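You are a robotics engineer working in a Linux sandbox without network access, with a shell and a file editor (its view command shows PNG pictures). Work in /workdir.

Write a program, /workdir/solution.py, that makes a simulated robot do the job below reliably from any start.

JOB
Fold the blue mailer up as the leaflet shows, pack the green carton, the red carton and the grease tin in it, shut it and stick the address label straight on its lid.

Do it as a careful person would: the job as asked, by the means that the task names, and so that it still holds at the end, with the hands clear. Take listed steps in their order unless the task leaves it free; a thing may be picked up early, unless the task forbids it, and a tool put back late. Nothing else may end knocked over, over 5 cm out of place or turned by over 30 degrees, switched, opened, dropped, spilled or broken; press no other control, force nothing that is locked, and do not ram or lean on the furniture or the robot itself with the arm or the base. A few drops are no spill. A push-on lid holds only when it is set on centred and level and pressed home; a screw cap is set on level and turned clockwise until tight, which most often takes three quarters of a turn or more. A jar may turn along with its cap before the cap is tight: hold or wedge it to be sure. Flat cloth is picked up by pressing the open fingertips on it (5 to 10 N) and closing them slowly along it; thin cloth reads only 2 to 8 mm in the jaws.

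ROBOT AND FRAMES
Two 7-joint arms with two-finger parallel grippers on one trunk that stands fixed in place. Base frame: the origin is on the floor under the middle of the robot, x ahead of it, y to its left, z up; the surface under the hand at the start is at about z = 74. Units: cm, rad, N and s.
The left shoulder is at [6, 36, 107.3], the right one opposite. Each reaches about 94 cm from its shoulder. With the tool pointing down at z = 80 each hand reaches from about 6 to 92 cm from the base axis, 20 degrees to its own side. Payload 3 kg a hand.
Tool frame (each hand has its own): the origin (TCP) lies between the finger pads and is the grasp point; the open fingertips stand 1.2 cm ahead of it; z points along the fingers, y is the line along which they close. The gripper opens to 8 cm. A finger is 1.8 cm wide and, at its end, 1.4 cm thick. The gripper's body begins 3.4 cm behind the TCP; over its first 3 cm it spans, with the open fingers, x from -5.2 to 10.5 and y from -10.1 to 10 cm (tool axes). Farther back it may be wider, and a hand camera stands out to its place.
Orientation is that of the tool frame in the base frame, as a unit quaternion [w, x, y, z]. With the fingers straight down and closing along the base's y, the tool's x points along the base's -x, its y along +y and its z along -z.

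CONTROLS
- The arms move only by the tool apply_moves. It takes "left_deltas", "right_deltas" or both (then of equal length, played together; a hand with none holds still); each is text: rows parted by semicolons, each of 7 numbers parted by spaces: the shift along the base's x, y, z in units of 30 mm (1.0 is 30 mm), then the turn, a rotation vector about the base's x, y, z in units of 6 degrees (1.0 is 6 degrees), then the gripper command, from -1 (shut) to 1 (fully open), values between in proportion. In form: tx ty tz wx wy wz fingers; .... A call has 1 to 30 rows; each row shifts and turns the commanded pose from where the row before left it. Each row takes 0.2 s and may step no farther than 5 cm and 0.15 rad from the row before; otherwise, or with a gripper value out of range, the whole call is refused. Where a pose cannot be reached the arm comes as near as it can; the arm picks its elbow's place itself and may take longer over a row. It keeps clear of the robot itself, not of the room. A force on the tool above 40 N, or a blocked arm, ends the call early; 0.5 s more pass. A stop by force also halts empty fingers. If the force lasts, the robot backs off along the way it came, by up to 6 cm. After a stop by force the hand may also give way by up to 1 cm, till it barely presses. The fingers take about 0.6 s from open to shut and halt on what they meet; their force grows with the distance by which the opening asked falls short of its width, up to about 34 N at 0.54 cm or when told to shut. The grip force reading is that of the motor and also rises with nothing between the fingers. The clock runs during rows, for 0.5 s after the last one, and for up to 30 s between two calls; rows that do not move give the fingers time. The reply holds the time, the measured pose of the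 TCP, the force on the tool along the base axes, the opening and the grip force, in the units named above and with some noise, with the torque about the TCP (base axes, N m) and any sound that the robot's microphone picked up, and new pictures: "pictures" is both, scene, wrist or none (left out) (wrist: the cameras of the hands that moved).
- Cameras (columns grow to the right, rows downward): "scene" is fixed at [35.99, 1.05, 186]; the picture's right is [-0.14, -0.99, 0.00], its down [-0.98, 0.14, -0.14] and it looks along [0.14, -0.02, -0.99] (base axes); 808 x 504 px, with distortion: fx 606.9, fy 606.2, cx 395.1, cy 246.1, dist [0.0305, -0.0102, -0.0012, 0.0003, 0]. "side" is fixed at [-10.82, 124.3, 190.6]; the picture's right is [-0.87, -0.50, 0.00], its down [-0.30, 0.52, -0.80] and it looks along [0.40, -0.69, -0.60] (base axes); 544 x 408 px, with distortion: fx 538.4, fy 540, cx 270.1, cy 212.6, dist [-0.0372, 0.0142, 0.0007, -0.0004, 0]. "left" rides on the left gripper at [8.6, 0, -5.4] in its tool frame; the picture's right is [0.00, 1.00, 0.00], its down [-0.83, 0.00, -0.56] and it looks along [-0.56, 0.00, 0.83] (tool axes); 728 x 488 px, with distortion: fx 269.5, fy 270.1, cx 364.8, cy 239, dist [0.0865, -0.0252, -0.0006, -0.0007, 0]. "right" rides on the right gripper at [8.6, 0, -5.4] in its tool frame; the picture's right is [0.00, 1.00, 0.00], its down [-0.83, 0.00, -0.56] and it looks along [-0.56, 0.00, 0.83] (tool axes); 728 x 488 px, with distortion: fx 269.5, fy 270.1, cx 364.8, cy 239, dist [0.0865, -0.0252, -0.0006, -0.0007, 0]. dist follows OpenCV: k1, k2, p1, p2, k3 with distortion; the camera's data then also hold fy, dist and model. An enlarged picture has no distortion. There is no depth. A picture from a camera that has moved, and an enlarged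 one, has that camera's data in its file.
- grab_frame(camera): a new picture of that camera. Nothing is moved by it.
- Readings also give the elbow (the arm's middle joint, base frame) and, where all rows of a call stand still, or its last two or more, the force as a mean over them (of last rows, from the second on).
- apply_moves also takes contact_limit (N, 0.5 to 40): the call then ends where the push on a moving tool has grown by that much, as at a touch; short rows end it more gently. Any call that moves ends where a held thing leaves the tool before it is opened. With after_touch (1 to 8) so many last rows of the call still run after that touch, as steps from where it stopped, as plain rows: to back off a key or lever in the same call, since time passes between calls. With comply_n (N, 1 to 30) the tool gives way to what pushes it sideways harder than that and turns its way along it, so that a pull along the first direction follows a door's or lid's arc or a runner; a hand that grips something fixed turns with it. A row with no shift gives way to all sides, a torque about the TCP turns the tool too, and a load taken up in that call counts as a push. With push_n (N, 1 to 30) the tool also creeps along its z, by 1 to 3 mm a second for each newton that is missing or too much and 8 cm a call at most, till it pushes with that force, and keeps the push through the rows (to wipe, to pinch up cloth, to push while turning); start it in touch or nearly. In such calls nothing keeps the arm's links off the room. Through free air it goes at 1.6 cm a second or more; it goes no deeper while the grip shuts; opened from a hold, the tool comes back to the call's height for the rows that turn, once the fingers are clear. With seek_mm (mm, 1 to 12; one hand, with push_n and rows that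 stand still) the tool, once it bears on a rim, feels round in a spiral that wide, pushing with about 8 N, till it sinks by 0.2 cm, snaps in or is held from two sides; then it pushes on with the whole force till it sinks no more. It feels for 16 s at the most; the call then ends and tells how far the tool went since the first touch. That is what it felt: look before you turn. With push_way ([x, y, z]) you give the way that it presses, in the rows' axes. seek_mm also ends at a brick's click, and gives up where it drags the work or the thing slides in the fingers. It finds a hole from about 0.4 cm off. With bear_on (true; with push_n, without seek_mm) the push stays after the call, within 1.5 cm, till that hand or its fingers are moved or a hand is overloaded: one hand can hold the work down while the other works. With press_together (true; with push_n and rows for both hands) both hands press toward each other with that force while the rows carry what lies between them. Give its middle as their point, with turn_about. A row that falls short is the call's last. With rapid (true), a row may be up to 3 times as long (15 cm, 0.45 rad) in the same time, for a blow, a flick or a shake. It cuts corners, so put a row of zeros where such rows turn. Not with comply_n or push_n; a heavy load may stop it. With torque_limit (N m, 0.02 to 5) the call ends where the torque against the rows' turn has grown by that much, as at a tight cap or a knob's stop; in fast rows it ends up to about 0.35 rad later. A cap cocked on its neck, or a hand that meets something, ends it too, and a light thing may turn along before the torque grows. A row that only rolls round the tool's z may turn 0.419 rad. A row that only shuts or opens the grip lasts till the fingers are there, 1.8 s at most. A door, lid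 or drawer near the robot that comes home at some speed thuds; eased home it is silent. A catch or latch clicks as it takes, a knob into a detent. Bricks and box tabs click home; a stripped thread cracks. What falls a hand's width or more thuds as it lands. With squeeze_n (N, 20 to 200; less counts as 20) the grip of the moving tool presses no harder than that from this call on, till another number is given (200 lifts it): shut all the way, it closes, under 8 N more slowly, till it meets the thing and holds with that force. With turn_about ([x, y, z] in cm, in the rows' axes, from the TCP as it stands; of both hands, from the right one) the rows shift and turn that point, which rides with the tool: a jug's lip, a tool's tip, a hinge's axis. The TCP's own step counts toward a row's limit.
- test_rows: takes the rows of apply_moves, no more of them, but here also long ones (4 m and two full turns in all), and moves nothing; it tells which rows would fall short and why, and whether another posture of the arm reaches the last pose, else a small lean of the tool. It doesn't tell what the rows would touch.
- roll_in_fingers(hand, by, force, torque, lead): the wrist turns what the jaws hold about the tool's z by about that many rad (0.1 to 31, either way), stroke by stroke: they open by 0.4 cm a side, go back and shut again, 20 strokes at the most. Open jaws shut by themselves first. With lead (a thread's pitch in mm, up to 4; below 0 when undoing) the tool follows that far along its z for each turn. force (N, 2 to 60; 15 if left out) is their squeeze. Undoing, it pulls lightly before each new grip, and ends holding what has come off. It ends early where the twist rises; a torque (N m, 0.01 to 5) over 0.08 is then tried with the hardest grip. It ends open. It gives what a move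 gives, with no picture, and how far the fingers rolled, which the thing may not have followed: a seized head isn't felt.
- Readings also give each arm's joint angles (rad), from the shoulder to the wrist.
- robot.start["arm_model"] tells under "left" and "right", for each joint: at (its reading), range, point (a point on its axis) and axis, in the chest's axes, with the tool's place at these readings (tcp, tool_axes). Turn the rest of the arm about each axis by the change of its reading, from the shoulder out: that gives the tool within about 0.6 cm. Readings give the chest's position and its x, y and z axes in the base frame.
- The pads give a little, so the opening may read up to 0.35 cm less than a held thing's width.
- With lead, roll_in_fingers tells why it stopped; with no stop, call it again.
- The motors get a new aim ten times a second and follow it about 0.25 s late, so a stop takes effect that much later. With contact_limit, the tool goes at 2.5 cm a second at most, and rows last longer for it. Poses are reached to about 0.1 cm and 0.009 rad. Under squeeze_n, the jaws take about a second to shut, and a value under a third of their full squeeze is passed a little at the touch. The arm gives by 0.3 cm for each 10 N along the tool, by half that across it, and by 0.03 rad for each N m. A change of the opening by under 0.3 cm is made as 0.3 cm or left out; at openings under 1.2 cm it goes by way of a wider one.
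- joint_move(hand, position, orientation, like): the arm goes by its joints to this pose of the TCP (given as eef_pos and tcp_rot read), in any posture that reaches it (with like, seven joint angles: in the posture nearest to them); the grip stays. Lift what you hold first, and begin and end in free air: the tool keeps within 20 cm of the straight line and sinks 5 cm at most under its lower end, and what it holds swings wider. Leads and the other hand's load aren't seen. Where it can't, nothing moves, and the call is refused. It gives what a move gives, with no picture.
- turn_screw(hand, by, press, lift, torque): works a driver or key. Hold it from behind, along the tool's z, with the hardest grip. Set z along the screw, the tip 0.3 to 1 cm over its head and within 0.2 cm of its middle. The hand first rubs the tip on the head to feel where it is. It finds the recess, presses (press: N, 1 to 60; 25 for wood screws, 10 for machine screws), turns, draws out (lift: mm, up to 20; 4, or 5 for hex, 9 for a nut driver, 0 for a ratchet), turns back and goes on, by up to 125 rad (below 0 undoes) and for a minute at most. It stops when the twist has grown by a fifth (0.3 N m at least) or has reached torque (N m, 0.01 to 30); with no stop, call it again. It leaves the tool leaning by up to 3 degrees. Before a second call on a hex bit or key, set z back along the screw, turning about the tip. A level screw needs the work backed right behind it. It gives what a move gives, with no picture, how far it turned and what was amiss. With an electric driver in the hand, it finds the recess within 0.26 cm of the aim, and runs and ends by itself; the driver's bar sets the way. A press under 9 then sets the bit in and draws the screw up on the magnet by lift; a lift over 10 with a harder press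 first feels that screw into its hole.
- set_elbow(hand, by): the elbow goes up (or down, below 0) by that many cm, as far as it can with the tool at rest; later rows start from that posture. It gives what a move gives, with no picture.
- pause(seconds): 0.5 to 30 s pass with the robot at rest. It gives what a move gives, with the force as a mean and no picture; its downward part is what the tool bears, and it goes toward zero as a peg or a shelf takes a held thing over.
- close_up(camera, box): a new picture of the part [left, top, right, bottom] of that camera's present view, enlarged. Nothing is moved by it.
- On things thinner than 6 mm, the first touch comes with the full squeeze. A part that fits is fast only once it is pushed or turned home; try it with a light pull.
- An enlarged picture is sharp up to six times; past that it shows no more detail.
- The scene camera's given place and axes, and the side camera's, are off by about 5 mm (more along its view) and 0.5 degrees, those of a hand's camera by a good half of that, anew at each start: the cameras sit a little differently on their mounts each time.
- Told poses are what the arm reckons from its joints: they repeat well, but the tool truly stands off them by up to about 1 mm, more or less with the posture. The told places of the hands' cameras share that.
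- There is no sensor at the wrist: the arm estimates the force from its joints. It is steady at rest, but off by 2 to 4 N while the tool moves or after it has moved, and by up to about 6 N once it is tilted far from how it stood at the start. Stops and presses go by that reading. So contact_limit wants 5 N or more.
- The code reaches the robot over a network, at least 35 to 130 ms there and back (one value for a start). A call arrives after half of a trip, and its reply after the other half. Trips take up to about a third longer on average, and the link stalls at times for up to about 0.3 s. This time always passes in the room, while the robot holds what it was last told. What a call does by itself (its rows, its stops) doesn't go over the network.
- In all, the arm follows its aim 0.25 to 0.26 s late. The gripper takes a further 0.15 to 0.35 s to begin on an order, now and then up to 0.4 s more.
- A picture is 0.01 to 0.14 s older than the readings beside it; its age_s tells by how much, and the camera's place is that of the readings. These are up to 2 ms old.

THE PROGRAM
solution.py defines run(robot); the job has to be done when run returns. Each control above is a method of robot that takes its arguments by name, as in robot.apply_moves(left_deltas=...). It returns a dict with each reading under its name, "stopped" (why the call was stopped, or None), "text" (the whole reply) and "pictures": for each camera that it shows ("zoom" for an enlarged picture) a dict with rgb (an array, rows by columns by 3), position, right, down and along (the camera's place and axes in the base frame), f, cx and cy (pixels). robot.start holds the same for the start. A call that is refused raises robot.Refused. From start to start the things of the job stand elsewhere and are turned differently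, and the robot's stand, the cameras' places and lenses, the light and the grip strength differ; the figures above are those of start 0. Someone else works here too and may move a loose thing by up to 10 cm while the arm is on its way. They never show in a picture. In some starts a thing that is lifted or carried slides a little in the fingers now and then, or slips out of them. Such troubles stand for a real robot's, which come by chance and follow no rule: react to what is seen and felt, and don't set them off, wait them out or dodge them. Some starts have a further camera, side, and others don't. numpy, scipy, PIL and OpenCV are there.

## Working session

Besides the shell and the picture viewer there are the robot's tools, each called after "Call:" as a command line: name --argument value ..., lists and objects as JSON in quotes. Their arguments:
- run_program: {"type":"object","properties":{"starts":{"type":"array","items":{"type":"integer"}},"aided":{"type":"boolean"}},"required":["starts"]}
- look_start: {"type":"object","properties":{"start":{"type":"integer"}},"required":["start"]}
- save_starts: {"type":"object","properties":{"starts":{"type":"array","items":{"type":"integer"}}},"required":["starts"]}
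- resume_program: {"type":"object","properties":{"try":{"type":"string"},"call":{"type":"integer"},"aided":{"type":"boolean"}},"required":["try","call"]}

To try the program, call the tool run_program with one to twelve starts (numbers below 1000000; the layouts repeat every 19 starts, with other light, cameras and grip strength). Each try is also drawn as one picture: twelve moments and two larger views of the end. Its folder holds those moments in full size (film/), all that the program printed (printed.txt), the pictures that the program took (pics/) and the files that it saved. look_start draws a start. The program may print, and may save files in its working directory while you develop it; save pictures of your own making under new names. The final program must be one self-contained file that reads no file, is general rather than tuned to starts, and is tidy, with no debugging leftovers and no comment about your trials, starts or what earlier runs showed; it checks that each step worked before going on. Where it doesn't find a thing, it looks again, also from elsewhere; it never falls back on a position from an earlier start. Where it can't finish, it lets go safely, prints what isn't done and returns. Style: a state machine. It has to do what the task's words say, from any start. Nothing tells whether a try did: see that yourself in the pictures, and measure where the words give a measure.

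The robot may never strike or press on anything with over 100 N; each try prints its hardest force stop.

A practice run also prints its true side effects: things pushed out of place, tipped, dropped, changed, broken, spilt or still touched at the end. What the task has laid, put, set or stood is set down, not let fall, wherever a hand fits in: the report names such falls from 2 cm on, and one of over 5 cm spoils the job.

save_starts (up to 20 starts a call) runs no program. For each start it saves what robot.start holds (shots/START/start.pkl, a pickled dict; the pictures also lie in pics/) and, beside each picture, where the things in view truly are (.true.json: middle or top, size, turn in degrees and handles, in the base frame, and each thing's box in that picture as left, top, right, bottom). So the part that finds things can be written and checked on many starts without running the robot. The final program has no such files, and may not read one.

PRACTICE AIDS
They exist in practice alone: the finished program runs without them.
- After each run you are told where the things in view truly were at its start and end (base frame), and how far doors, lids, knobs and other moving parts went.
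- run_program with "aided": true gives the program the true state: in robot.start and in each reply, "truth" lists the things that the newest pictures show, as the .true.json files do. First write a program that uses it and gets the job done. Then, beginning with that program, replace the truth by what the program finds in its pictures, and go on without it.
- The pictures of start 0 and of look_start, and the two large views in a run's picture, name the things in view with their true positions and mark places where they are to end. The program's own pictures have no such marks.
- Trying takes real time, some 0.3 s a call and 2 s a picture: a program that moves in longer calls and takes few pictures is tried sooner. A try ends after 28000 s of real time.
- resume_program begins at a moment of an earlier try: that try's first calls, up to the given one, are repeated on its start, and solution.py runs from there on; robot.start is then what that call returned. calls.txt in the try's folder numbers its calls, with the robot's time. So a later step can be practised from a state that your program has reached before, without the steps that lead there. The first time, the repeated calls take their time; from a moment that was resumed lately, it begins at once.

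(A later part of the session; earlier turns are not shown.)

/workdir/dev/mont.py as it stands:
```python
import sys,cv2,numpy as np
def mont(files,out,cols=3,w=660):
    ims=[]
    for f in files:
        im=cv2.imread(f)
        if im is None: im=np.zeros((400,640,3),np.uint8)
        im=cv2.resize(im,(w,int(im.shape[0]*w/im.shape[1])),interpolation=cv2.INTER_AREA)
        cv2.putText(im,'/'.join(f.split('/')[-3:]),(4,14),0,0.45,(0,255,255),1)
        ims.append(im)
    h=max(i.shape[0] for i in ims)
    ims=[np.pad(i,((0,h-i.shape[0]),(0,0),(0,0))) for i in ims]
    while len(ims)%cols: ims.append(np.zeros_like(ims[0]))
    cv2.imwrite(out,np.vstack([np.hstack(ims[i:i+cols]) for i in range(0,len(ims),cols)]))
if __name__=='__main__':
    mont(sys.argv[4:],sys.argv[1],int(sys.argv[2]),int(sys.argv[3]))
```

```bash
cd /workdir; cat dev/f/30_sight.py dev/f/32_eyes.py
```

```text
# ---------------------------------------------------------------- pictures

CELL = 0.25         # of the plans in which small things are sought


def ramp(values, low, high):
    return np.clip((values - low) / (high - low), 0, 1)


def unveiled(tint, light):
    """A tint as it would be without the glare that lightens and pales it."""
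    return tint * (1 + 2.2 * np.maximum(light + 0.1, 0))


# For each colour: how much a pixel has of it (1 surely, 0 surely not, between for greys), told from
# its blue tint, its green tint and its lightness; and the channel mix that drops across its edges.
Colour = namedtuple('Colour', 'share mix')
BLUE = Colour(lambda blue, green, light: ramp(blue - 2 * np.maximum(green - 0.2, 0), -0.4, 0.7), (-1, 0, 1))
GREEN = Colour(lambda blue, green, light: ramp(unveiled(green, light), 0.05, 0.3)
               * ramp(blue - 1.2 * green, 0.6, 0.3), (-1, 1, 0))
RED = Colour(lambda blue, green, light: ramp(unveiled(-green, light), 0.08, 0.3), (1, -1, 0))
WHITE = Colour(lambda blue, green, light: ramp(light, -0.5, 0.1) * ramp(np.abs(blue), 0.4, 0.2), (0, 0, 1))
GREY = Colour(lambda blue, green, light: ramp(light, -1.0, -0.5) * ramp(np.abs(blue), 0.35, 0.2)
              * ramp(np.abs(green), 0.15, 0.08), (0, 0, 1))
WOOD = Colour(lambda blue, green, light: ramp(-blue, 0.15, 0.3) * ramp(np.abs(green), 0.25, 0.15), (1, 0, -1))


class Camera:
    """What is learnt about a camera: its colour cast, and its mount's error (a shift and a turn in its axes)."""

    def __init__(self):
        self.cast, self.mount = 0.0, np.zeros(6)

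    def balance(self, views):
        """Sets the cast so that the table's wood gets its usual tint."""
        blue = np.concatenate([view.raw_tints[0][::4, ::4].ravel() for view in views])
        self.cast = float(np.median(blue[(blue > -0.9) & (blue < -0.2)])) + 0.45


class View:
    """A picture with its camera."""

    def __init__(self, picture, camera):
        self.camera, self.rgb = camera, picture['rgb'].astype(np.float32)
        self.told_position = vec(*picture['position'])
        self.told_axes = np.array([picture['right'], picture['down'], picture['along']], float)
        self.focal = vec(picture['f'], picture.get('fy', picture['f']))
        self.centre = vec(picture['cx'], picture['cy'])
        self.dist = vec(*picture['dist']) if picture.get('dist') is not None else np.zeros(5)
        self.size = vec(*self.rgb.shape[1::-1])
        self.shares = {}

    @property
    def position(self):
        return self.told_position + self.camera.mount[:3] @ self.told_axes

    def project(self, points):
        """Pixels of points in the base frame; far outside the picture for those behind the camera."""
        seen = (np.asarray(points, float) - self.position) @ (rot(self.camera.mount[3:]) @ self.told_axes).T
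        flat = seen[..., :2] / np.maximum(seen[..., 2:], 1e-3)
        x, y = flat[..., 0], flat[..., 1]
        k1, k2, p1, p2, k3 = self.dist
        r2 = x * x + y * y
        gain = 1 + r2 * (k1 + r2 * (k2 + r2 * k3))
        bent = np.stack([x * gain + 2 * p1 * x * y + p2 * (r2 + 2 * x * x),
                         y * gain + p1 * (r2 + 2 * y * y) + 2 * p2 * x * y], -1)
        return np.where(r2[..., None] < 2.9, self.centre + self.focal * bent, -1e4)

    def cell_at(self, points):
        """The size of a pixel there."""
        return np.linalg.norm(points - self.position, axis=-1) / self.focal[0]

    def shows(self, pixels, margin=0):
        return ((pixels >= margin) & (pixels <= self.size - 1 - margin)).all(-1)

    @cached_property
    def raw_tints(self):
        red, green, blue = cv2.split(np.log(cv2.GaussianBlur(self.rgb, (0, 0), 0.6) + 8))
        return blue - red, green - (red + blue) / 2, green - np.percentile(green[::8, ::8], 60)

    @property
    def tints(self):
        blue, green, light = self.raw_tints
        return blue - self.camera.cast, green, light

    def share(self, colour):
        if colour not in self.shares:
            self.shares[colour] = colour.share(*self.tints).astype(np.float32)
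        return self.shares[colour]

    def plan(self, colour, points):
        """The colour's share at a grid of points; NaN where they are out of the picture."""
        pixels = self.project(points)
        return np.where(self.shows(pixels), sample(self.share(colour), pixels), np.nan)


def sample(image, pixels):
    return cv2.remap(image, pixels.astype(np.float32), None, cv2.INTER_LINEAR, borderMode=cv2.BORDER_REPLICATE)


def grid(x0, x1, y0, y1, z, cell):
    """Points on a level plane: x grows along the rows, y down the columns."""
    x, y = np.meshgrid(np.arange(x0, x1, cell), np.arange(y0, y1, cell))
    return np.stack([x, y, np.full_like(x, z)], -1)


def around(point, radius, cell=CELL):
    x, y, z = point
    return grid(x - radius, x + radius, y - radius, y + radius, z, cell)


def cast(points, eye, z):
    """The x and y at which points fall on a level plane when seen from the eye."""
    return eye[:2] + (points - eye)[:, :2] * (z - eye[2]) / (points - eye)[:, 2:]


# ---------------------------------------------------------------- fitting shapes to pictures

def unit(vectors):
    return vectors / np.linalg.norm(vectors, axis=-1, keepdims=True)


class Shape:
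    """The flat convex plates of a thing that have one colour, with samples along their edges.

    A placing of it is each plate's turn and shift into the base frame. Plates of no thickness
    show their upper face only. creases gives a plate's parent and a point and a way of their hinge.
    """

    def __init__(self, colour, outlines, thickness=0.0, creases=(), spacing=0.5):
        self.colour, self.thickness = colour, thickness
        self.borders = np.tile(vec(0, 0, -1), (len(outlines), max(map(len, outlines)), 1))
        rows = []
        for index, outline in enumerate(outlines):
            if cv2.contourArea(np.float32(outline), True) < 0:
                outline = outline[::-1]
            for edge, (start, end) in enumerate(zip(outline, np.roll(outline, -1, 0))):
                way, count = unit(end - start), max(int(np.linalg.norm(end - start) / spacing), 1)
                self.borders[index, edge] = way[1], -way[0], way[0] * start[1] - way[1] * start[0]
                rows += [(*(start + (end - start) * (i + 0.5) / count), *way, index, index, 0) for i in range(count)]
        rows = np.array(rows)
        self.rim = [rows[rows[:, 4] == index, :2] for index in range(len(outlines))]
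        if creases:                                             # on a blank, edges between plates are not cut
            beyond = rows[:, :2] + 0.1 * rows[:, [3, 2]] * (1, -1)
            rows = rows[~self.within(beyond[None]).any(0)]
        hinges = [(*(point + along * way), *way, index, parent, side)
                  for index, parent, point, way, half in creases
                  for along in np.arange(0.3 - half, half, spacing) for side in (1, -1)]
        rows = np.vstack([rows] + hinges)
        self.points = np.c_[rows[:, :2], np.full(len(rows), thickness / 2)]
        self.ways = np.c_[rows[:, 2:4], np.zeros(len(rows))]
        self.plate, self.parent, self.side = rows[:, 4:].astype(int).T

    def within(self, spots):
        return (spots @ self.borders[..., :2].transpose(0, 2, 1) + self.borders[:, None, :, 2] <= 0).all(-1)

    def first_hit(self, placing, eye, points):
        """The plate that the ray to each point meets first, or -1."""
        R, t = placing
        start = (eye - t)[:, None] @ R - rise(self.thickness / 2)
        ways = (points - eye) @ R
        share = -start[..., 2] / (ways[..., 2] + 1e-9)
        hit = self.within(start[..., :2] + share[..., None] * ways[..., :2]) & (share > 0)
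        if not self.thickness:
            hit &= start[..., 2] > 0
        return np.where(hit.any(0), np.where(hit, share, np.inf).argmin(0), -1)

    def edges(self, placing, view):
        """The samples at which the colour must end in this view: plate, place on it, pixel, way out, cm a pixel."""
        R, t = (part[self.plate] for part in placing)
        middle, way = np.einsum('nij,nj->ni', R, self.points) + t, np.einsum('nij,nj->ni', R, self.ways)
        toward, cell, cut = unit(view.position - middle), view.cell_at(middle), self.side == 0
        face = np.sign((toward * R[..., 2]).sum(1))
        out = unit(np.cross(way, toward)) * np.where(cut, face, self.side)[:, None]
        points = middle + self.thickness * np.where(cut[:, None], R[..., 2] * face[:, None] / 2, 0.6 * out)
        margin = (self.thickness * np.where(cut, 0.5, 0.9) + 2 * cell)[:, None]
        outer, inner, shallow, deep = (self.first_hit(placing, view.position, points + shift * out) for shift in (
            margin, -margin, -0.9 * self.thickness, -margin - 3 * cell[:, None]))
        in_sight = ((inner == self.plate) | (inner == self.parent)) & (cut | ((shallow == inner) & (deep == inner)))
        bare_core = cut & (self.thickness * (np.cross(way, R[..., 2]) * toward).sum(1) > 1.2 * cell)
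        pixels = view.project(points)
        used = in_sight & ((outer < 0) | bare_core) & view.shows(pixels, 4)
        along = unit(view.project(points[used] + 0.05 * way[used]) - pixels[used] + 1e-9)
        normals = along[:, ::-1] * (1, -1)
        step = ((view.project(points[used] + 0.05 * out[used]) - pixels[used]) * normals).sum(1)
        return (self.plate[used], np.einsum('nji,nj->ni', R[used], (points - t)[used]), pixels[used],
                normals * np.sign(step)[:, None], 0.05 / np.maximum(np.abs(step), 1e-3))

    def outlines(self, placing, eye):
        """The rims, in the base frame, of the plates that can be seen from there."""
        return [np.c_[rim, np.full(len(rim), self.thickness / 2)] @ R.T + t
                for rim, R, t in zip(self.rim, *placing) if self.thickness or (eye - t) @ R[:, 2] > 0]


def find_edges(view, colour, pixels, normals, reach):
    """Along each normal, within reach pixels: how far off the colour ends, and how clearly (0 to 1)."""
    step = np.maximum(reach / 16, 1)
    offsets = np.arange(-19, 20) * step[:, None]
    lines = pixels[:, None] + offsets[..., None] * normals[:, None]
    aside = (normals[:, ::-1] * (1, -1))[:, None]
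    share, level = (sum(sample(image, lines + shift * aside) for shift in (-2, -1, 0, 1, 2)) / 5
                    for image in (view.share(colour), view.rgb ** 2))
    inside, outside = (share[:, 1:-5] + share[:, 2:-4]) / 2, (share[:, 4:-2] + share[:, 5:-1]) / 2
    distance = np.abs(offsets[:, 3:-3]) / reach[:, None]
    drop = (inside - outside) * (inside > 0.7) * (distance <= 1) * view.shows(lines[:, 3:-3], 2)
    rows, best = np.arange(len(pixels)), (drop * (1 - 0.5 * distance)).argmax(1)
    near = best[:, None] + np.arange(1, 5)
    fall = np.maximum(-np.diff(level @ colour.mix, axis=1)[rows[:, None], near], 0) ** 2 + 1e-6
    return ((fall * (near - 18.5)).sum(1) / fall.sum(1)) * step, ramp(drop[rows, best], 0.2, 0.7)


class Fit(namedtuple('Fit', 'x found sought clearest')):
    """The fitted values; how many edge samples were found of those sought, and how many in the best view."""

    def merit(self):
        return self.found - 0.25 * self.sought


def fit(shape, place, x, spread, views, reaches):
    """Adjusts the values x, which place turns into a placing, till the shape's edges lie on those in the views."""
    x = prior = vec(*x)
    spread = vec(*spread)
    for reach in reaches:
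        placing = place(x)
        seen = [(view, *shape.edges(placing, view)) for view in views]
        seen = [part for part in seen if len(part[1])]
        if not seen:
            return Fit(x, 0, 0, 0)

        def across(values):
            R, t = place(values)
            return np.concatenate([
                (view.project(np.einsum('nij,nj->ni', R[plate], points) + t[plate]) * normals).sum(1)
                for view, plate, points, _, normals, _ in seen])

        gaps, clear = np.hstack([find_edges(view, shape.colour, pixels, normals, np.maximum(reach / cell, 3))
                                 for view, _, _, pixels, normals, cell in seen])
        cell = np.concatenate([part[5] for part in seen])
        noise = np.hypot(0.4, 0.1 / cell)
        slopes = (np.stack([across(x + 0.01 * step) for step in np.eye(len(x))], 1) - across(x)[:, None]) / 0.01
        change = np.zeros(len(x))
        for scale in (1, 0.6, 0.4, 0.3, 0.3):
            miss = (gaps - slopes @ change) / np.maximum(scale * reach / cell, 1.3 * noise)
            weights = clear / (1 + miss ** 2) ** 2 / (8 * noise ** 2)
            change = np.linalg.solve(slopes.T * weights @ slopes + np.diag(spread ** -2),
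                                     slopes.T * weights @ gaps + (prior - x) / spread ** 2)
        x = x + change
    place(x)
    found = (clear > 0.2) & (np.abs(gaps - slopes @ change) < 1.5 * noise)
    by_view = np.split(found, np.cumsum([len(part[1]) for part in seen]))
    return Fit(x, found.sum(), len(found), max(map(np.sum, by_view)))


def silhouette(rims, shape):
    """A mask of the outlines, which are given in pixels."""
    mask = np.zeros(shape, np.uint8)
    for rim in rims:
        cv2.fillPoly(mask, [np.round(rim * 16).astype(np.int32)], 1, shift=4)
    return mask


def search(evidence, points, outlines_at, yaws, ring):
    """The x, y and yaw at which outlines best enclose the evidence at a grid of points, and how well (1 at best)."""
    cell, best = points[0, 1, 0] - points[0, 0, 0], (-np.inf,)
    for yaw in yaws:
        rims = outlines_at(yaw)
        half = int((np.abs(np.vstack(rims)).max() + ring) / cell) + 2
        inside = silhouette([rim / cell + half for rim in rims], (2 * half + 1,) * 2)
        border = cv2.dilate(inside, np.ones((2 * int(ring / cell) + 1,) * 2, np.uint8)) - inside
        scores = cv2.filter2D(np.float32(evidence), -1, inside / inside.sum() - 1.5 * border / border.sum(),
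                              borderType=cv2.BORDER_REPLICATE)
        best = max(best, (scores.max(), *points.reshape(-1, 3)[scores.argmax(), :2], yaw))
    return best[1:], best[0]


def cover(shape, placing, views, least=0.6):
    """How much more than that least share of its colour the shape's silhouette covers, in about square cm."""
    total = 0.0
    for view in views:
        rims = [view.project(rim) for rim in shape.outlines(placing, view.position)]
        share = view.share(shape.colour)
        mask = silhouette([rim for rim in rims if rim.min() > -4e3], share.shape)
        total += (cv2.mean(share, mask)[0] - least) * cv2.countNonZero(mask) * view.cell_at(placing[1][0]) ** 2
    return total


# ---------------------------------------------------------------- what the things look like

def blank_shape():
    names, creases = list(PANELS), []
    for index, panel in enumerate(PANELS.values()):
        if panel.parent:
            way = np.abs(panel.outward[::-1])
            ends = panel.outline[np.abs((panel.outline - panel.hinge) @ panel.outward) < 0.01] @ way
            creases.append((index, names.index(panel.parent), panel.hinge + way * ends.mean(), way, np.ptp(ends) / 2))
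    return Shape(BLUE, [panel.outline for panel in PANELS.values()], CARD, creases)


def mailer_placing(frame, folds):
    R, t = map(np.array, zip(*(placement(name, folds) for name in PANELS)))
    return frame.R @ R, frame.to_base(t)


def rectangle(half_u, v0, v1):
    return np.array([(-half_u, v0), (half_u, v0), (half_u, v1), (-half_u, v1)])


def turned(outline, yaw):
    return outline @ rot_z(yaw)[:2, :2].T


def stains(view, colour, points):
    """Where among the points the view has the colour, with the gaps that print leaves in it closed."""
    evidence = ramp(np.nan_to_num(view.plan(colour, points)), 0.5, 0.8)
    return cv2.morphologyEx(evidence, cv2.MORPH_CLOSE, np.ones((5, 5), np.uint8))


GOOD_HEIGHT = 1.6
REACHES = (1, 0.6, 0.35, 0.2, 0.15)


class Thing(namedtuple('Thing', 'top yaw height', defaults=(GOOD_HEIGHT,))):
    """The middle of its top, the way along that top, and its own height."""

    def stands(self):
        return self.height > 2 * GOOD_HEIGHT

    def spot(self):
        """Where its top would be if it lay flat."""
        return self.top - rise(self.height - GOOD_HEIGHT)


class Plain(Shape):
    """A thing that is told by its level top of one colour."""

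    def __init__(self, colour, outline, yaws):
        super().__init__(colour, [outline], spacing=0.25)
        self.yaws = yaws

    def find(self, views, points):
        """The thing, if the views show it clearly among the points, which lie at about the height of its top."""
        fits = []
        for view in views:
            (x, y, yaw), score = search(stains(view, self.colour, points), points,
                                        lambda yaw: [turned(self.rim[0], yaw)], self.yaws, 0.8)
            if score > 0.3:
                fits.append(fit(self, lambda x: (rot_z(x[3])[None], x[None, :3]), (x, y, points[0, 0, 2], yaw),
                                (1, 1, 0.7, 8), views, REACHES))
        best = max(filter(self.is_clear, fits), key=Fit.merit, default=None)
        return best and Thing(best.x[:3], best.x[3])

    def is_clear(self, result):
        return result.clearest > 0.55 * len(self.rim[0])


class Carton(Shape):
    """A carton that is coloured but for half of its printed face. It may rest on any of its faces."""

    HALF = vec(4, 2.5, 0.73)
    FACES = [rot_x(angle) for angle in (0, 90, 180, 270)] + [rot_z(90) @ rot_y(angle) for angle in (90, 270)]

    def __init__(self, colour):
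        halves = np.abs(self.FACES) @ self.HALF
        self.R = np.transpose(self.FACES, (0, 2, 1))
        self.t, self.heights = self.R[..., 2] * halves[:, 2:], 2 * halves[:, 2]
        super().__init__(colour, [rectangle(u, -v * (face > 0), v) for face, (u, v, _) in enumerate(halves)],
                         spacing=0.25)

    def placing(self, values, face):
        """With that face up, and its middle at the x, y and z of the values."""
        R = rot_z(values[3]) @ self.FACES[face]
        return R @ self.R, (self.t - self.t[face]) @ R.T + values[:3]

    def find(self, views, points):
        """The carton, if the views show it clearly among the points, which lie about as high as a flat one's top."""
        spots = [(view, spot) for view in views for spot in self.spots(view, points)]
        if not spots:
            return None
        starts = [(face, max((self.guess(*spot, face) for spot in spots), key=lambda x: self.likeness(x, face, views)))
                  for face in range(6)]
        face_up = starts[0][1]                                  # its white half may as well lie on the other side
        starts.append((0, face_up + (*turned(vec(0, self.HALF[1]), face_up[3]), 0, 180)))
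        best, thing = 0.0, None
        for face, values in starts:
            result = fit(self, lambda x: self.placing(x, face), values, (1, 1, 0.5, 8), views, REACHES)
            merit = result.merit() + 20 * self.likeness(result.x, face, views)
            if face == 0:
                merit += 50 + 200 * sum(self.legend(result.x, view) for view in views)
            if result.clearest > 45 and merit > best:
                best, thing = merit, Thing(result.x[:3], result.x[3], self.heights[face])
        return thing

    def spots(self, view, points):
        """The middles of the two largest stains that may be the carton."""
        _, _, stats, middles = cv2.connectedComponentsWithStats(np.uint8(stains(view, self.colour, points) > 0.5))
        areas = stats[:, cv2.CC_STAT_AREA] * CELL ** 2
        likely = [index for index in np.argsort(-areas) if 4 < areas[index] < 150]
        return [points[int(row), int(column)] for column, row in middles[likely[:2]]]

    def guess(self, view, spot, face):
        """The values that best explain the stain at that spot, with that face up."""
        def outlines_at(yaw):
            rims = self.outlines(self.placing(vec(*spot[:2], top, yaw), face), view.position)
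            return [cast(rim, view.position, spot[2]) - spot[:2] for rim in (rims if face else rims[:1])]

        top, points = spot[2] - GOOD_HEIGHT + self.heights[face], around(spot, 12)
        (x, y, yaw), _ = search(stains(view, self.colour, points), points, outlines_at, range(-180, 180, 10), 0.8)
        return vec(x, y, top, yaw)

    def legend(self, values, view):
        """How clearly (0 to 1) a view that is sharp enough shows the dark line of words on the white half."""
        def lightness(v):
            pixels = view.project(grid(-3.5, 2.45, v - 0.2, v + 0.25, 0, 0.1) @ rot_z(values[3]).T + values[:3])
            return np.log(sample(view.rgb, pixels).min(-1) + 8).mean(0).reshape(6, -1).mean(1)

        if view.cell_at(values[:3]) > 0.14:
            return 0.0
        return ramp(max(np.median(np.minimum(lightness(v - 0.8), lightness(v + 0.55)) - lightness(v))
                        for v in (-1.2, -1, -0.8)), 0.03, 0.1)

    def likeness(self, values, face, views):
        return sum(max(cover(self, self.placing(values, face), [view], 0.4), 0) for view in views)


class Tin:
    """The grease tin, told by a patch with white words that is bluer than the plain grey lid on all its sides.

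    Upside down it is a plain grey disc.
    """

    PATCH = [(u0, u0 + width, -0.75, 0.75) for u0, width in ((-1.8, 0.9), (-0.9, 1.8), (0.9, 0.9))]
    BESIDE = [(u0, u0 + 1.5, v0, v0 + 0.8) for u0 in (-1.5, 0) for v0 in (-1.9, 1.1)]
    BEYOND = [(u0, u0 + 0.4, -0.6, 0.6) for u0 in (-2.5, 2.1)]

    BOTTOM = Plain(GREY, np.array([turned(vec(2.5, 0), angle) for angle in range(0, 360, 30)]), yaws=[0])

    def find(self, views, points):
        best, thing = 0.17, None
        for view in views:
            pixels = view.project(points)
            tints = [sample(tint, pixels) for tint in view.tints]
            whole = cv2.erode(np.uint8(view.shows(pixels)), np.ones((int(5 / CELL),) * 2, np.uint8), borderValue=0)
            for yaw in range(0, 180, 15):
                scores = self.likeness(*tints, yaw) * whole
                if scores.max() > best:
                    best, thing = scores.max(), Thing(points.reshape(-1, 3)[scores.argmax()], yaw)
        return thing or self.BOTTOM.find(views, points)

    def likeness(self, blue, green, light, yaw):
        def means(image, boxes):
            masks = [ramp(np.max([u0 - u, u - u1, v0 - v, v - v1], 0), CELL / 2, -CELL / 2) for u0, u1, v0, v1 in boxes]
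            return np.array([cv2.filter2D(image, -1, mask / mask.sum()) for mask in masks])

        u, v = np.moveaxis(turned(grid(-3, 3 + CELL, -3, 3 + CELL, 0, CELL)[..., :2], -yaw), -1, 0)
        lid, whole = means(blue, self.BESIDE), [(-1.6, 1.6, -1.7, 1.7)]
        contrast = means(blue, self.PATCH).min(0) - np.maximum(lid.max(0), means(blue, self.BEYOND).max(0))
        left, words, right = means(light, self.PATCH)
        faults = (np.ptp(lid, axis=0) - 0.15, -0.15 - lid.min(0), 2 * means(np.abs(green), whole)[0] - 0.2,
                  -0.8 - words, 0.08 + np.maximum(left, right) - words)
        return contrast - np.maximum(faults, 0).sum(0)


MAILER = blank_shape()
GOODS = {'green carton': Carton(GREEN), 'red carton': Carton(RED), 'grease tin': Tin()}
LABEL = Plain(WHITE, rectangle(3, -4, 4), yaws=range(-180, 0, 10))
BOARD = rectangle(6, -12.5, 12.5)
BOARD_TOP, FEEDER_TOP = 0.8, 7.5
```

```bash
cd /workdir; cat dev/f/34_eyes.py; cat dev/f/40_bench.py; ls runs/170_start104/pics | sed -n 150,200p | tr '\n' ' '; ls runs/170_start104/pics | wc -l
```

```text
# ---------------------------------------------------------------- finding the things

FLAT = dict.fromkeys(PANELS, 0.0)
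OVERHEAD = rise(1e4)
TABLE_GRID = grid(10, 106, -62, 66, TABLE, 0.5)
MOUNT_SPREAD = (0.5, 0.5, 0.8, 0.5, 0.5, 0.5) + (0.25, 0.25, 0.4, 0.3, 0.3, 0.3) * 2
LOOKOUT = {'left': [Pose(vec(66, 20, 102), tool(0), None)], 'right': [Pose(vec(66, -20, 102), tool(0), None)]}
LABEL_OUT = 3.6                                 # from the TCP to the middle of a label that is held as planned
SPRUNG_TOGETHER = {'floor': 'back', 'left top': 'left inner', 'right top': 'right inner'}

Pinched = namedtuple('Pinched', 'lean aside out droop')     # a held label: its turn, its middle's offset, its bend


def merged(views, colour, points):
    """The most of the colour that any of the views has at each point."""
    return np.nan_to_num(np.fmax.reduce([view.plan(colour, points) for view in views]))


def shadow(frame, folds, eye):
    """The mailer's outlines as they fall on the table when seen from the eye."""
    return [cast(rim, eye, TABLE) for rim in MAILER.outlines(mailer_placing(frame, folds), eye)]


def search_mailer(evidence, points, near, folds, eye):
    def outlines_at(yaw):
        return [rim - (near.x, near.y) for rim in shadow(Frame(near.x, near.y, yaw), folds, eye)]

    return Frame(*search(evidence, points, outlines_at, near.yaw + np.arange(-48, 49, 4), 1.5)[0])


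class Sighting(namedtuple('Sighting', 'frame folds fit')):
    def share(self):
        return self.fit.found / max(self.fit.sought, 100)


def fit_mailer(views, frame, folds, free):
    def read(x):
        return Frame(*x[:3]), dict(zip(PANELS, x[3:]))

    spread = [1, 1, 3] + [12 if name in free else 0.01 if name == 'floor' else 2 for name in PANELS]
    result = fit(MAILER, lambda x: mailer_placing(*read(x)), [frame.x, frame.y, frame.yaw, *map(folds.get, PANELS)],
                 spread, views, (1.2, 0.7, 0.4, 0.25, 0.2))
    frame, fitted = read(result.x)
    return Sighting(frame, dict(folds, **{name: fitted[name] for name in free}), result)


def scan_folds(views, frame, folds, free):
    """Tries each free fold through its range, for the angles at which the mailer best covers the blue."""
    for name in free:
        names = name, SPRUNG_TOGETHER.get(name, name)
        trials = [folds] + [dict(folds, **dict.fromkeys(names, angle)) for angle in np.arange(0.0, 101, 10)]
        folds = max(trials, key=lambda trial: cover(MAILER, mailer_placing(frame, trial), views))
    return folds


def best_of(sightings):
    """The first of them, unless another fits clearly better."""
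    return max(sightings, key=lambda sighting: sighting.fit.merit() + 4 * (sighting is sightings[0]))


def sight_mailer(views, frame, guesses, free):
    return best_of([follow_guess(views, frame, folds, free) for folds in guesses])


def follow_guess(views, frame, folds, free):
    """Starts from a guess at the folds, and tries other places and folds while these fit better."""
    best = fit_mailer(views, frame, folds, free)
    points = around(frame.origin, 48, 0.5)
    evidence = np.nan_to_num(views[0].plan(BLUE, points), nan=0.4)
    for _ in range(4):
        place = search_mailer(evidence, points, best.frame, folds, views[0].position)
        starts = [(place, folds)] * bool(place.offset_from(best.frame) > 1.2)
        scanned = scan_folds(views, best.frame, best.folds, free)
        if best.frame.offset_from(frame) > 1 or any(abs(scanned[name] - best.folds[name]) > 8 for name in free):
            starts.append((best.frame, scanned))
        before, best = best, best_of([best] + [fit_mailer(views, *start, free) for start in starts])
        if best is before:
            break
    return best


def table_edge(views):
    """The x at which the wood begins."""
    points = grid(12, 56, -36, 36, TABLE, 0.2)
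    wood = np.array([view.plan(WOOD, points) for view in views])
    steps = np.nansum(wood[..., 4:] - wood[..., :-4], axis=(0, 1))
    return points[0, 2 + steps.argmax(), 0]


def rear_and_board(views, mailer, edge):
    """The x of the leaflet's foot and the order board's frame, from where no view has bare wood."""
    x, y = TABLE_GRID[..., 0], TABLE_GRID[..., 1]
    blank = silhouette([(rim - TABLE_GRID[0, 0, :2]) / 0.5 for rim in shadow(mailer, FLAT, OVERHEAD)], x.shape)
    taken = np.uint8((merged(views, WOOD, TABLE_GRID) < 0.5) & (blank == 0) & (x > edge))
    taken = cv2.morphologyEx(taken, cv2.MORPH_OPEN, np.ones((5, 5), np.uint8))
    rear = x[(taken > 0) & (x > edge + 35) & (y > -15) & (y < 18)].min(initial=x.max())
    board, score = search(taken * (x < rear), TABLE_GRID, lambda yaw: [turned(BOARD, yaw)], range(0, 180, 4), 1.5)
    if score < 0.4:
        raise Trouble('the order board is not seen')
    return rear, Frame(*board)


class Eyes:
    """Takes the pictures and finds the things in them."""

    def __init__(self, arms):
        self.arms = arms
        self.cameras = {name: Camera() for name in ('scene',) + HANDS}
        self.overhead = self.table = None

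    def view(self, name):
        return View(self.arms.call('grab_frame', camera=name)['pictures'][name], self.cameras[name])

    def close_view(self, point, radius):
        """An enlarged picture from the scene camera round that point."""
        half = vec(1.3, 1) * self.overhead.focal[0] * radius / np.linalg.norm(point - self.overhead.position)
        middle = np.clip(self.overhead.project(point), half, self.overhead.size - half)
        box = np.clip([*(middle - half), *(middle + half)], 0, np.tile(self.overhead.size, 2)).astype(int)
        reply = self.arms.call('close_up', camera='scene', box=box.tolist())
        return View(reply['pictures']['zoom'], self.cameras['scene'])

    def views_of(self, point, radius, hands=HANDS):
        return [self.close_view(point, radius)] + [self.view(hand) for hand in hands]

    def tour(self):
        """Whole pictures from all cameras with the hands parked, and from the hands at their lookouts."""
        self.arms.park()
        views = [self.view(name) for name in self.cameras]
        self.arms.move(LOOKOUT, **FAST)
        views += [self.view(hand) for hand in HANDS]
        self.arms.park()
        return views

    def survey(self):
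        """Finds the flat blank and the bench; the blank also shows how the cameras sit on their mounts."""
        def place(x):
            for camera, mount in zip(self.cameras.values(), x[3:].reshape(-1, 6)):
                camera.mount = mount
            return mailer_placing(Frame(*x[:3]), FLAT)

        views = self.tour()
        self.overhead = views[0]
        for camera in self.cameras.values():
            camera.balance([view for view in views if view.camera is camera])
        rough = search_mailer(merged(views, BLUE, TABLE_GRID), TABLE_GRID, Frame(50, 0, -90), FLAT, OVERHEAD)
        result = fit(MAILER, place, [rough.x, rough.y, rough.yaw] + [0] * len(MOUNT_SPREAD), (5, 5, 10) + MOUNT_SPREAD,
                     views + [self.close_view(rough.to_base((0, 8, 0)), 27)], (2.5, 1.8, 1, 0.5, 0.3, 0.2, 0.2))
        if result.found < max(0.7 * result.sought, 500):
            raise Trouble('the flat mailer is not seen clearly')
        mailer, edge = Frame(*result.x[:3]), table_edge(views[1:])
        rear, board = rear_and_board(views, mailer, edge)
        self.table = grid(edge - 4, rear, -62, 66, 0, CELL)
        label = LABEL.find(views, self.table + rise(TABLE + FEEDER_TOP))
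        if not label:
            raise Trouble('the address label is not seen')
        return mailer, Bench(edge, rear, board, label)

    def find_mailer(self, frame, guesses, free, parked):
        """Its frame and its folds, of which only the free ones are taken from the pictures."""
        flat = min(guesses[-1]['left outer'], guesses[-1]['right outer']) < 45
        middle = frame.to_base((0, 6 if guesses[-1]['back'] < 45 else 2, 5))
        best = sight_mailer(self.views_of(middle, 27 if flat else 18), frame, guesses, free)
        if parked and best.share() < 0.6:
            best = sight_mailer(self.tour(), best.frame, guesses, free)
        if best.share() < (0.5 if parked else 0.3):
            raise Trouble('the mailer is not seen clearly')
        return best.frame, best.folds

    def find(self, shape, near, hands=HANDS):
        """The thing, if it is seen close to that point."""
        return shape.find(self.views_of(near, 14, hands), around(near, 16))

    def find_from_above(self, shape, near):
        """Looks down on that point from three sides in turn, since glare or an arm may hide the thing from one."""
        hand, outward = ('left', 90) if near[1] > -12 else ('right', -90)
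        for azimuth in (0, outward, 180):
            x, y, _ = near + 4 * rot_z(azimuth)[:, 0]
            with suppress(OutOfReach):
                self.arms.move({hand: [Pose(vec(np.clip(x, 50, 66), y, 103), tool(azimuth), None)]}, **FAST)
            thing = self.find(shape, near, [hand])
            if thing:
                break
        self.arms.park()
        return thing

    def seek(self, shape, near):
        """Looks for the thing close to that point from the parks, then from above, then over the whole table."""
        return (self.find(shape, near) or self.find_from_above(shape, near)
                or shape.find(self.tour(), self.table + rise(near[2])))

    def find_held_label(self, hand, watcher, planned):
        """How the label lies in that hand, if the other one sees enough of it past its own fingers."""
        def place(x):
            lean, aside, out, droop, sag = x
            R = pose.R @ rot_y(lean)
            return (R @ rot_x(90 - droop))[None], (pose.p + R @ (aside, sag, LABEL_OUT + out))[None]

        pose, views = self.arms.pose(hand), [self.view(watcher)]
        best = max((fit(LABEL, place, (planned.lean + turn, 0, out, planned.droop, 0.3), (12, 1, 1, 4, 0.15), views,
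                        (1.2, 0.7, 0.4, 0.25, 0.15)) for out in (0, 1.2) for turn in range(-36, 37, 12)), key=Fit.merit)
        return Pinched(*best.x[:4]) if best.found > 0.35 * len(LABEL.rim[0]) else None


# ---------------------------------------------------------------- where to work

Block = namedtuple('Block', 'frame half_u half_v')          # something that stands on the table

# For each step: the room that it needs before and behind the mailer's middle, the most x that the
# arms are good for, the wanted y, and the boxes (u0, u1, v0, v1) that the mailer and the hands
# sweep at the height of the order board and at that of the label feeder.
Stage = namedtuple('Stage', 'before behind most y low high')
FLAT_BLANK = [(-24.2, 24.2, -6, 6), (-15, 17, -6, 30)]
OPEN_BOX = [(-10, 10, -6, 6), (-14.7, 14.7, 5, 6)]
HAND_ROOM = 11.0
STAGES = {
    'back wall': Stage(5.5, 32, 50.5, 3, FLAT_BLANK, FLAT_BLANK),
    'left wall': Stage(12, 24, 60, 3, [(-26, 0, -6, 21), (-29, 0, -3, 1)], [(0, 24.2, -6, 6)]),
    'right wall': Stage(12, 22, 60, 10, [(-10, 0, -6, 6)], [(0, 34, -11, 17), (0, 25, 0, 24), (0, 40, -3, 2)]),
    'packing': Stage(12, 20, 57, 0, [(-20, 0, -6, 6)], [(0, 16, -20, 10)]),
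}


def box_points(u0, u1, v0, v1):
    u, v = np.meshgrid(np.linspace(u0, u1, 16), np.linspace(v0, v1, 8))
    return np.stack([u.ravel(), v.ravel(), np.zeros(u.size)], -1)


def clearance(points, block):
    """How far the nearest of the points (last but one axis) keeps from the block; negative inside."""
    beyond = np.abs(block.frame.from_base(points)[..., :2]) - (block.half_u, block.half_v)
    return (np.linalg.norm(np.maximum(beyond, 0), axis=-1) + np.minimum(beyond.max(-1), 0)).min(-1)


def squeeze(places, yaw, boxes, block, room):
    """For each place of the mailer, a cost that grows as the boxes come nearer to the block than that room."""
    points = np.vstack([box_points(*box) for box in boxes]) @ rot_z(yaw).T
    return np.maximum(room - clearance(places[:, None] + points, block), 0) ** 2


def label_frame(label):
    return Frame(*label.top[:2], wrap(label.yaw, -180, 180))


class Bench:
    """The free table: the x of its front edge and of the leaflet's foot, and what stands at its sides."""

    def __init__(self, edge, rear, board, label):
        self.edge, self.rear, self.label = edge, rear, label
        self.board = Block(board, 6, 12.5)
        self.feeder = Block(Frame(*label_frame(label).to_base((0, 4.3, 0))[:2], label.yaw), 6, 5.9)

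    def height_at(self, point):
        return TABLE + BOARD_TOP * (clearance(point[None], self.board) < 0)

    def place_for(self, step, side):
        """The square place for that step that keeps best clear of the board and the feeder."""
        stage = STAGES[step]
        least = self.edge + stage.before
        most = max(min(self.rear - stage.behind, stage.most + 2), least)
        wanted = vec(min(most, stage.most), stage.y)
        places = grid(max(least, wanted[0] - 7), most + 0.1, -14, 26, 0, 0.5).reshape(-1, 3)
        stretch = np.maximum(places[:, 0] + 0.44 * (places[:, 1] - stage.y) - stage.most, 0)
        cost = (self.crowding(places, -90, stage.low, stage.high) + 0.2 * stretch ** 2
                + 0.03 * (places[:, 0] - wanted[0]) ** 2 + 0.004 * (places[:, 1] - wanted[1]) ** 2)
        return Frame(*places[cost.argmin(), :2], -90, side)

    def room_for(self, point):
        """The place for packing, or the nearest one to it that leaves the left hand room at the point."""
        home, spot = self.place_for('packing', 1), Block(Frame(*point[:2], 0), 0, 0)
        if not squeeze(home.origin[None], -90, OPEN_BOX, spot, HAND_ROOM):
            return home
        places = grid(home.x - 2, max(home.x, 62), -15, 20, 0, 0.5).reshape(-1, 3)
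        cost = (self.crowding(places, -90, OPEN_BOX[:1], OPEN_BOX[:1])
                + 0.3 * squeeze(places, -90, OPEN_BOX, spot, HAND_ROOM + 2)
                + 0.01 * ((places[:, :2] - (home.x, home.y)) ** 2).sum(1))
        x, y, _ = places[cost.argmin()]
        return Frame(x, y, -90, -1 if point[1] > y else 1)      # the hand farther from the point carries it

    def push_for(self, frame, need):
        """The shift in u and v that brings the flat blank so much nearer to the edge, clear of the rest."""
        slants = np.linspace(-0.6, 0.6, 13)
        shifts = np.stack([slants, -np.ones(13), np.zeros(13)], -1)
        shifts *= need / -(shifts @ frame.R[0])[:, None]
        cost = self.crowding(frame.to_base(shifts), frame.yaw, FLAT_BLANK, FLAT_BLANK) + 2 * slants ** 2
        return shifts[cost.argmin(), :2]

    def crowding(self, places, yaw, low, high):
        return squeeze(places, yaw, low, self.board, 2.5) + squeeze(places, yaw, high, self.feeder, 2.5)


234_left.png 236_zoom.json 236_zoom.png 237_left.json 237_left.png 244_zoom.json 244_zoom.png 245_left.json 245_left.png 246_right.json 246_right.png 256_zoom.json 256_zoom.png 257_left.json 257_left.png 258_right.json 258_right.png 259_zoom.json 259_zoom.png 260_left.json 260_left.png 261_right.json 261_right.png 262_zoom.json 262_zoom.png 263_left.json 263_left.png 264_right.json 264_right.png 266_zoom.json 266_zoom.png 267_left.json 267_left.png 269_zoom.json 269_zoom.png 270_left.json 270_left.png 276_zoom.json 276_zoom.png 277_left.json 277_left.png 278_right.json 278_right.png 285_zoom.json 285_zoom.png 286_left.json 286_left.png 287_right.json 287_right.png 288_zoom.json 288_zoom.png 726
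```

```bash
cd /workdir; P=runs/170_start104/pics; python3 dev/mont.py v/m1.png 3 600 $P/262_zoom.png $P/263_left.png $P/264_right.png $P/266_zoom.png $P/267_left.png $P/270_left.png; sed -n 272,296p runs/170_start104/calls.txt | cut -c1-80 | tr '\n' ';'; ls $P | sed -n 130,175p | grep png | tr '\n' ' '
```

```text
272 505.4 s apply_moves;273 506.1 s apply_moves;274 506.2 s close_up;275 506.2 s grab_frame;276 506.3 s grab_frame;277 506.9 s close_up;278 507.0 s grab_frame;279 507.0 s grab_frame;280 510.4 s apply_moves;281 510.5 s close_up;282 510.6 s grab_frame;283 513.8 s apply_moves;284 513.9 s close_up;285 514.0 s grab_frame;286 517.3 s apply_moves;287 517.4 s close_up;288 517.5 s grab_frame;289 520.7 s apply_moves;290 521.5 s apply_moves;291 521.5 s grab_frame;292 521.6 s grab_frame;293 521.7 s grab_frame;294 524.6 s apply_moves;295 524.7 s grab_frame;296 524.7 s grab_frame;215_zoom.png 216_left.png 217_right.png 226_zoom.png 227_left.png 228_right.png 229_zoom.png 230_left.png 231_right.png 233_zoom.png 234_left.png 236_zoom.png 237_left.png 244_zoom.png 245_left.png 246_right.png 256_zoom.png 257_left.png 258_right.png 259_zoom.png 260_left.png 261_right.png 262_zoom.png 
```

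View /workdir/v/m1.png

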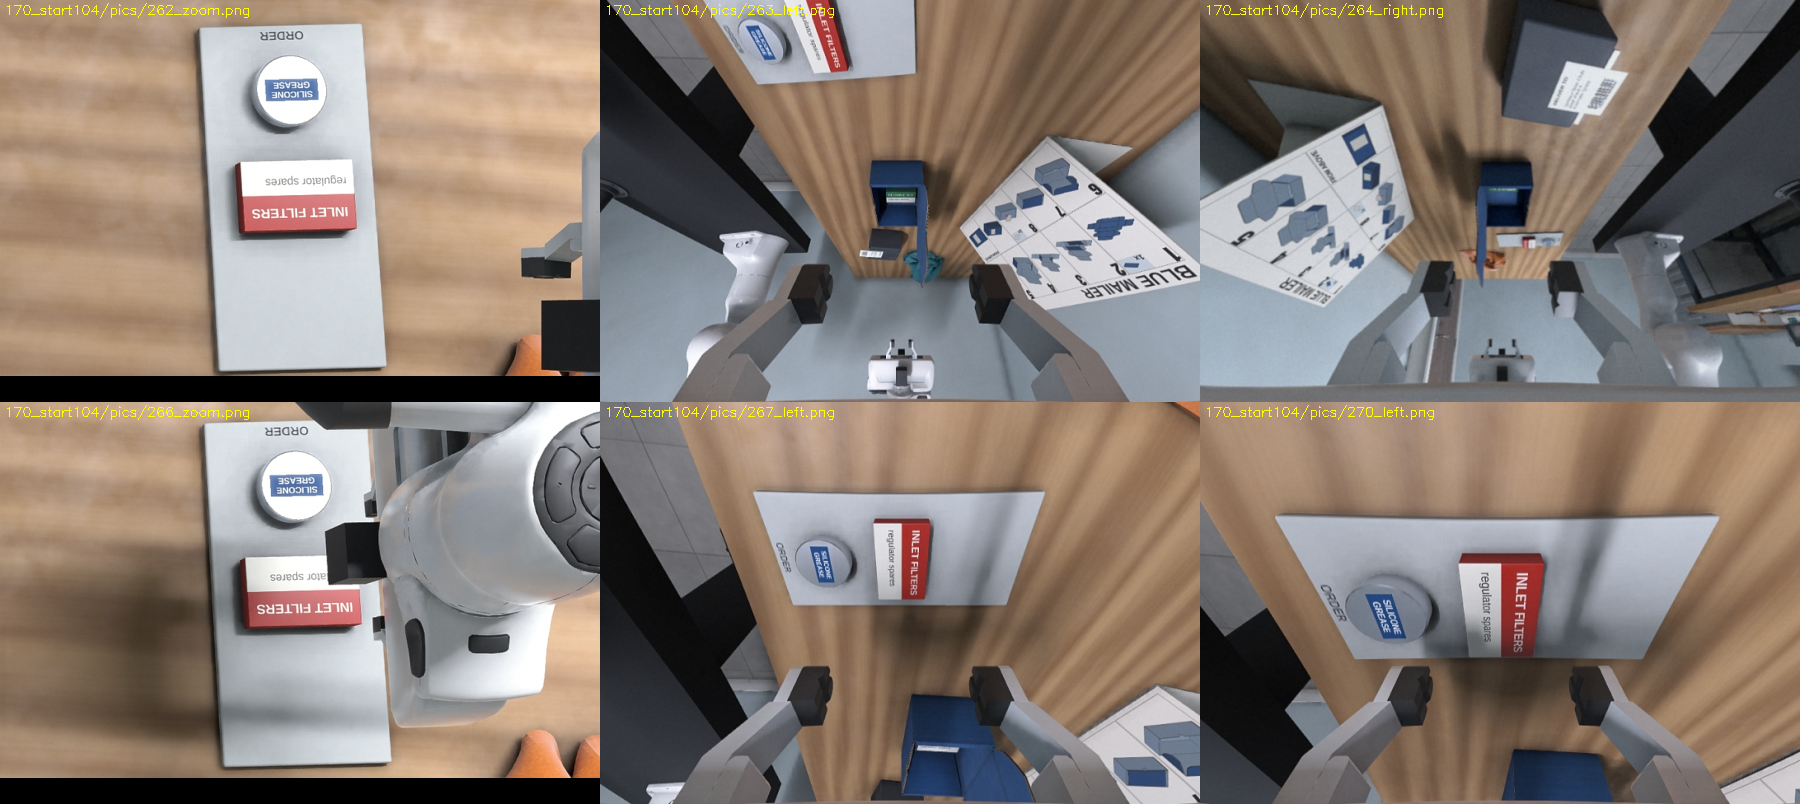

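```bash
cd /workdir; P=runs/170_start104/pics; ls $P | grep png | sort -n | awk -F_ '$1>=300 && $1<=350' | tr '\n' ' '; grep -n '"kind"' runs/170_start104/looks.jsonl | wc -l; cat dev/f/91_truth.py | head -60
```

```text
312_zoom.png 313_left.png 314_right.png 315_zoom.png 316_left.png 317_right.png 319_zoom.png 320_left.png 322_zoom.png 323_left.png 325_zoom.png 326_left.png 329_scene.png 330_left.png 331_right.png 333_left.png 334_right.png 338_zoom.png 339_left.png 340_right.png 341_zoom.png 342_left.png 343_right.png 345_zoom.png 346_left.png 348_zoom.png 349_left.png 200
def tframe(n): t = ALL[n]; return Frame(*t['centre'][:2], t['yaw'])
def wrap_method(cls, name):
    def deco(f):
        orig = getattr(cls, name); setattr(cls, name, lambda self, *a, **k: f(orig, self, *a, **k)); return f
    return deco
LASTFIT = [None]
_sight = sight_mailer
def sight_mailer(*a):
    LASTFIT[0] = _sight(*a); return LASTFIT[0]
@wrap_method(Eyes, 'survey')
def _(orig, self):
    absorb(self.arms.now); fresh()
    try: M, B = orig(self)
    finally: T, _ = true_state(FLAT); record('survey', true=fr(T))
    lay = int(np.argmin([np.hypot(M.x - x, M.y - y) for x, y in CENTRES]))
    log('layout', lay, fr(M), 'true', fr(T), 'edge %.1f rear %.1f' % (B.edge, B.rear), fr(B.board.frame), fr(label_frame(B.label)))
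    log('CAL', json.dumps({n: [c.cast, *c.mount.round(3)] for n, c in self.cameras.items()}), json.dumps([B.edge, B.rear, fr(B.board.frame), B.label.top.tolist(), B.label.yaw]))
    return M, B
@wrap_method(Eyes, 'find_mailer')
def _(orig, self, frame, guesses, free, parked):
    fresh()
    try: return orig(self, frame, guesses, free, parked)
    finally:
        b = LASTFIT[0]; M, got = true_state(b.folds)
        record('mailer', prior=fr(frame), folds=guesses[0], guesses=guesses, free=free, true=fr(M), got=got, seen=fr(b.frame), seen_folds=b.folds)
        log('      LOOK', re.sub(r'^look:\d+<|<run.*', '', where()), fr(b.frame), 'd=%.2f s=%.2f' % (b.frame.offset_from(frame), b.share()), 'ERR=%.2f' % b.frame.offset_from(M) if M else '',
            *['%s=%.0f%s' % (SHORT.get(n, n), b.folds[n], '(%.0f)' % got[n] if n in got else '') for n in free], '|', show({n: v for n, v in got.items() if n not in free and abs(v - b.folds[n]) > 5 and n.split()[-1] not in ('top', 'inner')}))
def _find(orig, self, views, points):
    r = orig(self, views, points); name = next((n for n, s in GOODS.items() if s is self), 'address label'); t = TR.get(name)
    record('find', name=name, near=points.mean((0, 1)).tolist())
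    log('      FIND', name, len(views), r and (r.top, round(float(r.yaw), 1), round(float(r.height), 1)), t and (t['centre'], t['yaw'], t['tilt'])); PICS.clear(); return r
wrap_method(Plain, 'find')(_find); wrap_method(Carton, 'find')(_find); wrap_method(Tin, 'find')(_find)
@wrap_method(Eyes, 'find_held_label')
def _(orig, self, *a):
    fresh(); r = orig(self, *a); P = self.arms.pose('right'); t = TR.get('address label'); record('held', p=P.p.tolist(), R=P.R.tolist())
    log("      HELD", r and vec(*r), r and t and ((t['centre'] - P.p) @ P.R @ rot_y(r.lean), t['yaw'], t['tilt'])); return r
@wrap_method(Job, 'label_on_lid')
def _(orig, self):
    r = orig(self); log('      STUCK', vec(*r)); return r
STOP = None
class Halt(BaseException): pass
def _state(name):
    @wrap_method(Job, name)
    def _(orig, self):
        log('== %s' % name, 'call', NC[0])
        log('STATE', json.dumps(dict(state=name, call=NC[0], mailer=fr(self.mailer), folds=self.folds, hoped=self.hoped, to_do=self.to_do, side=self.side, clicks=self.arms.clicks, squeezes=self.squeezes, lean=self.lean, interrupted=self.interrupted, held=self.arms.held, places={k: v.tolist() for k, v in self.places.items()})))
        if name == STOP: raise Halt
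        try: return orig(self)
        except Trouble as e: log('TROUBLE', e); raise
for _n in 'survey overhang front_wall square_up back_wall side_wall centre pick take_up make_room place wing crease_tuck shut take_label stick_label smooth_label inspect recover'.split(): _state(_n)
_run = run
def run(robot):
    try: _run(robot)
    except Halt: pass
    except Exception: log(traceback.format_exc()); print(traceback.format_exc()[-600:])
```

```bash
cd /workdir; P=runs/170_start104/pics; python3 dev/mont.py v/m1.png 3 600 $P/315_zoom.png $P/316_left.png $P/317_right.png $P/320_left.png $P/323_left.png $P/326_left.png $P/329_scene.png $P/333_left.png $P/334_right.png
```

```text
(no output)
```

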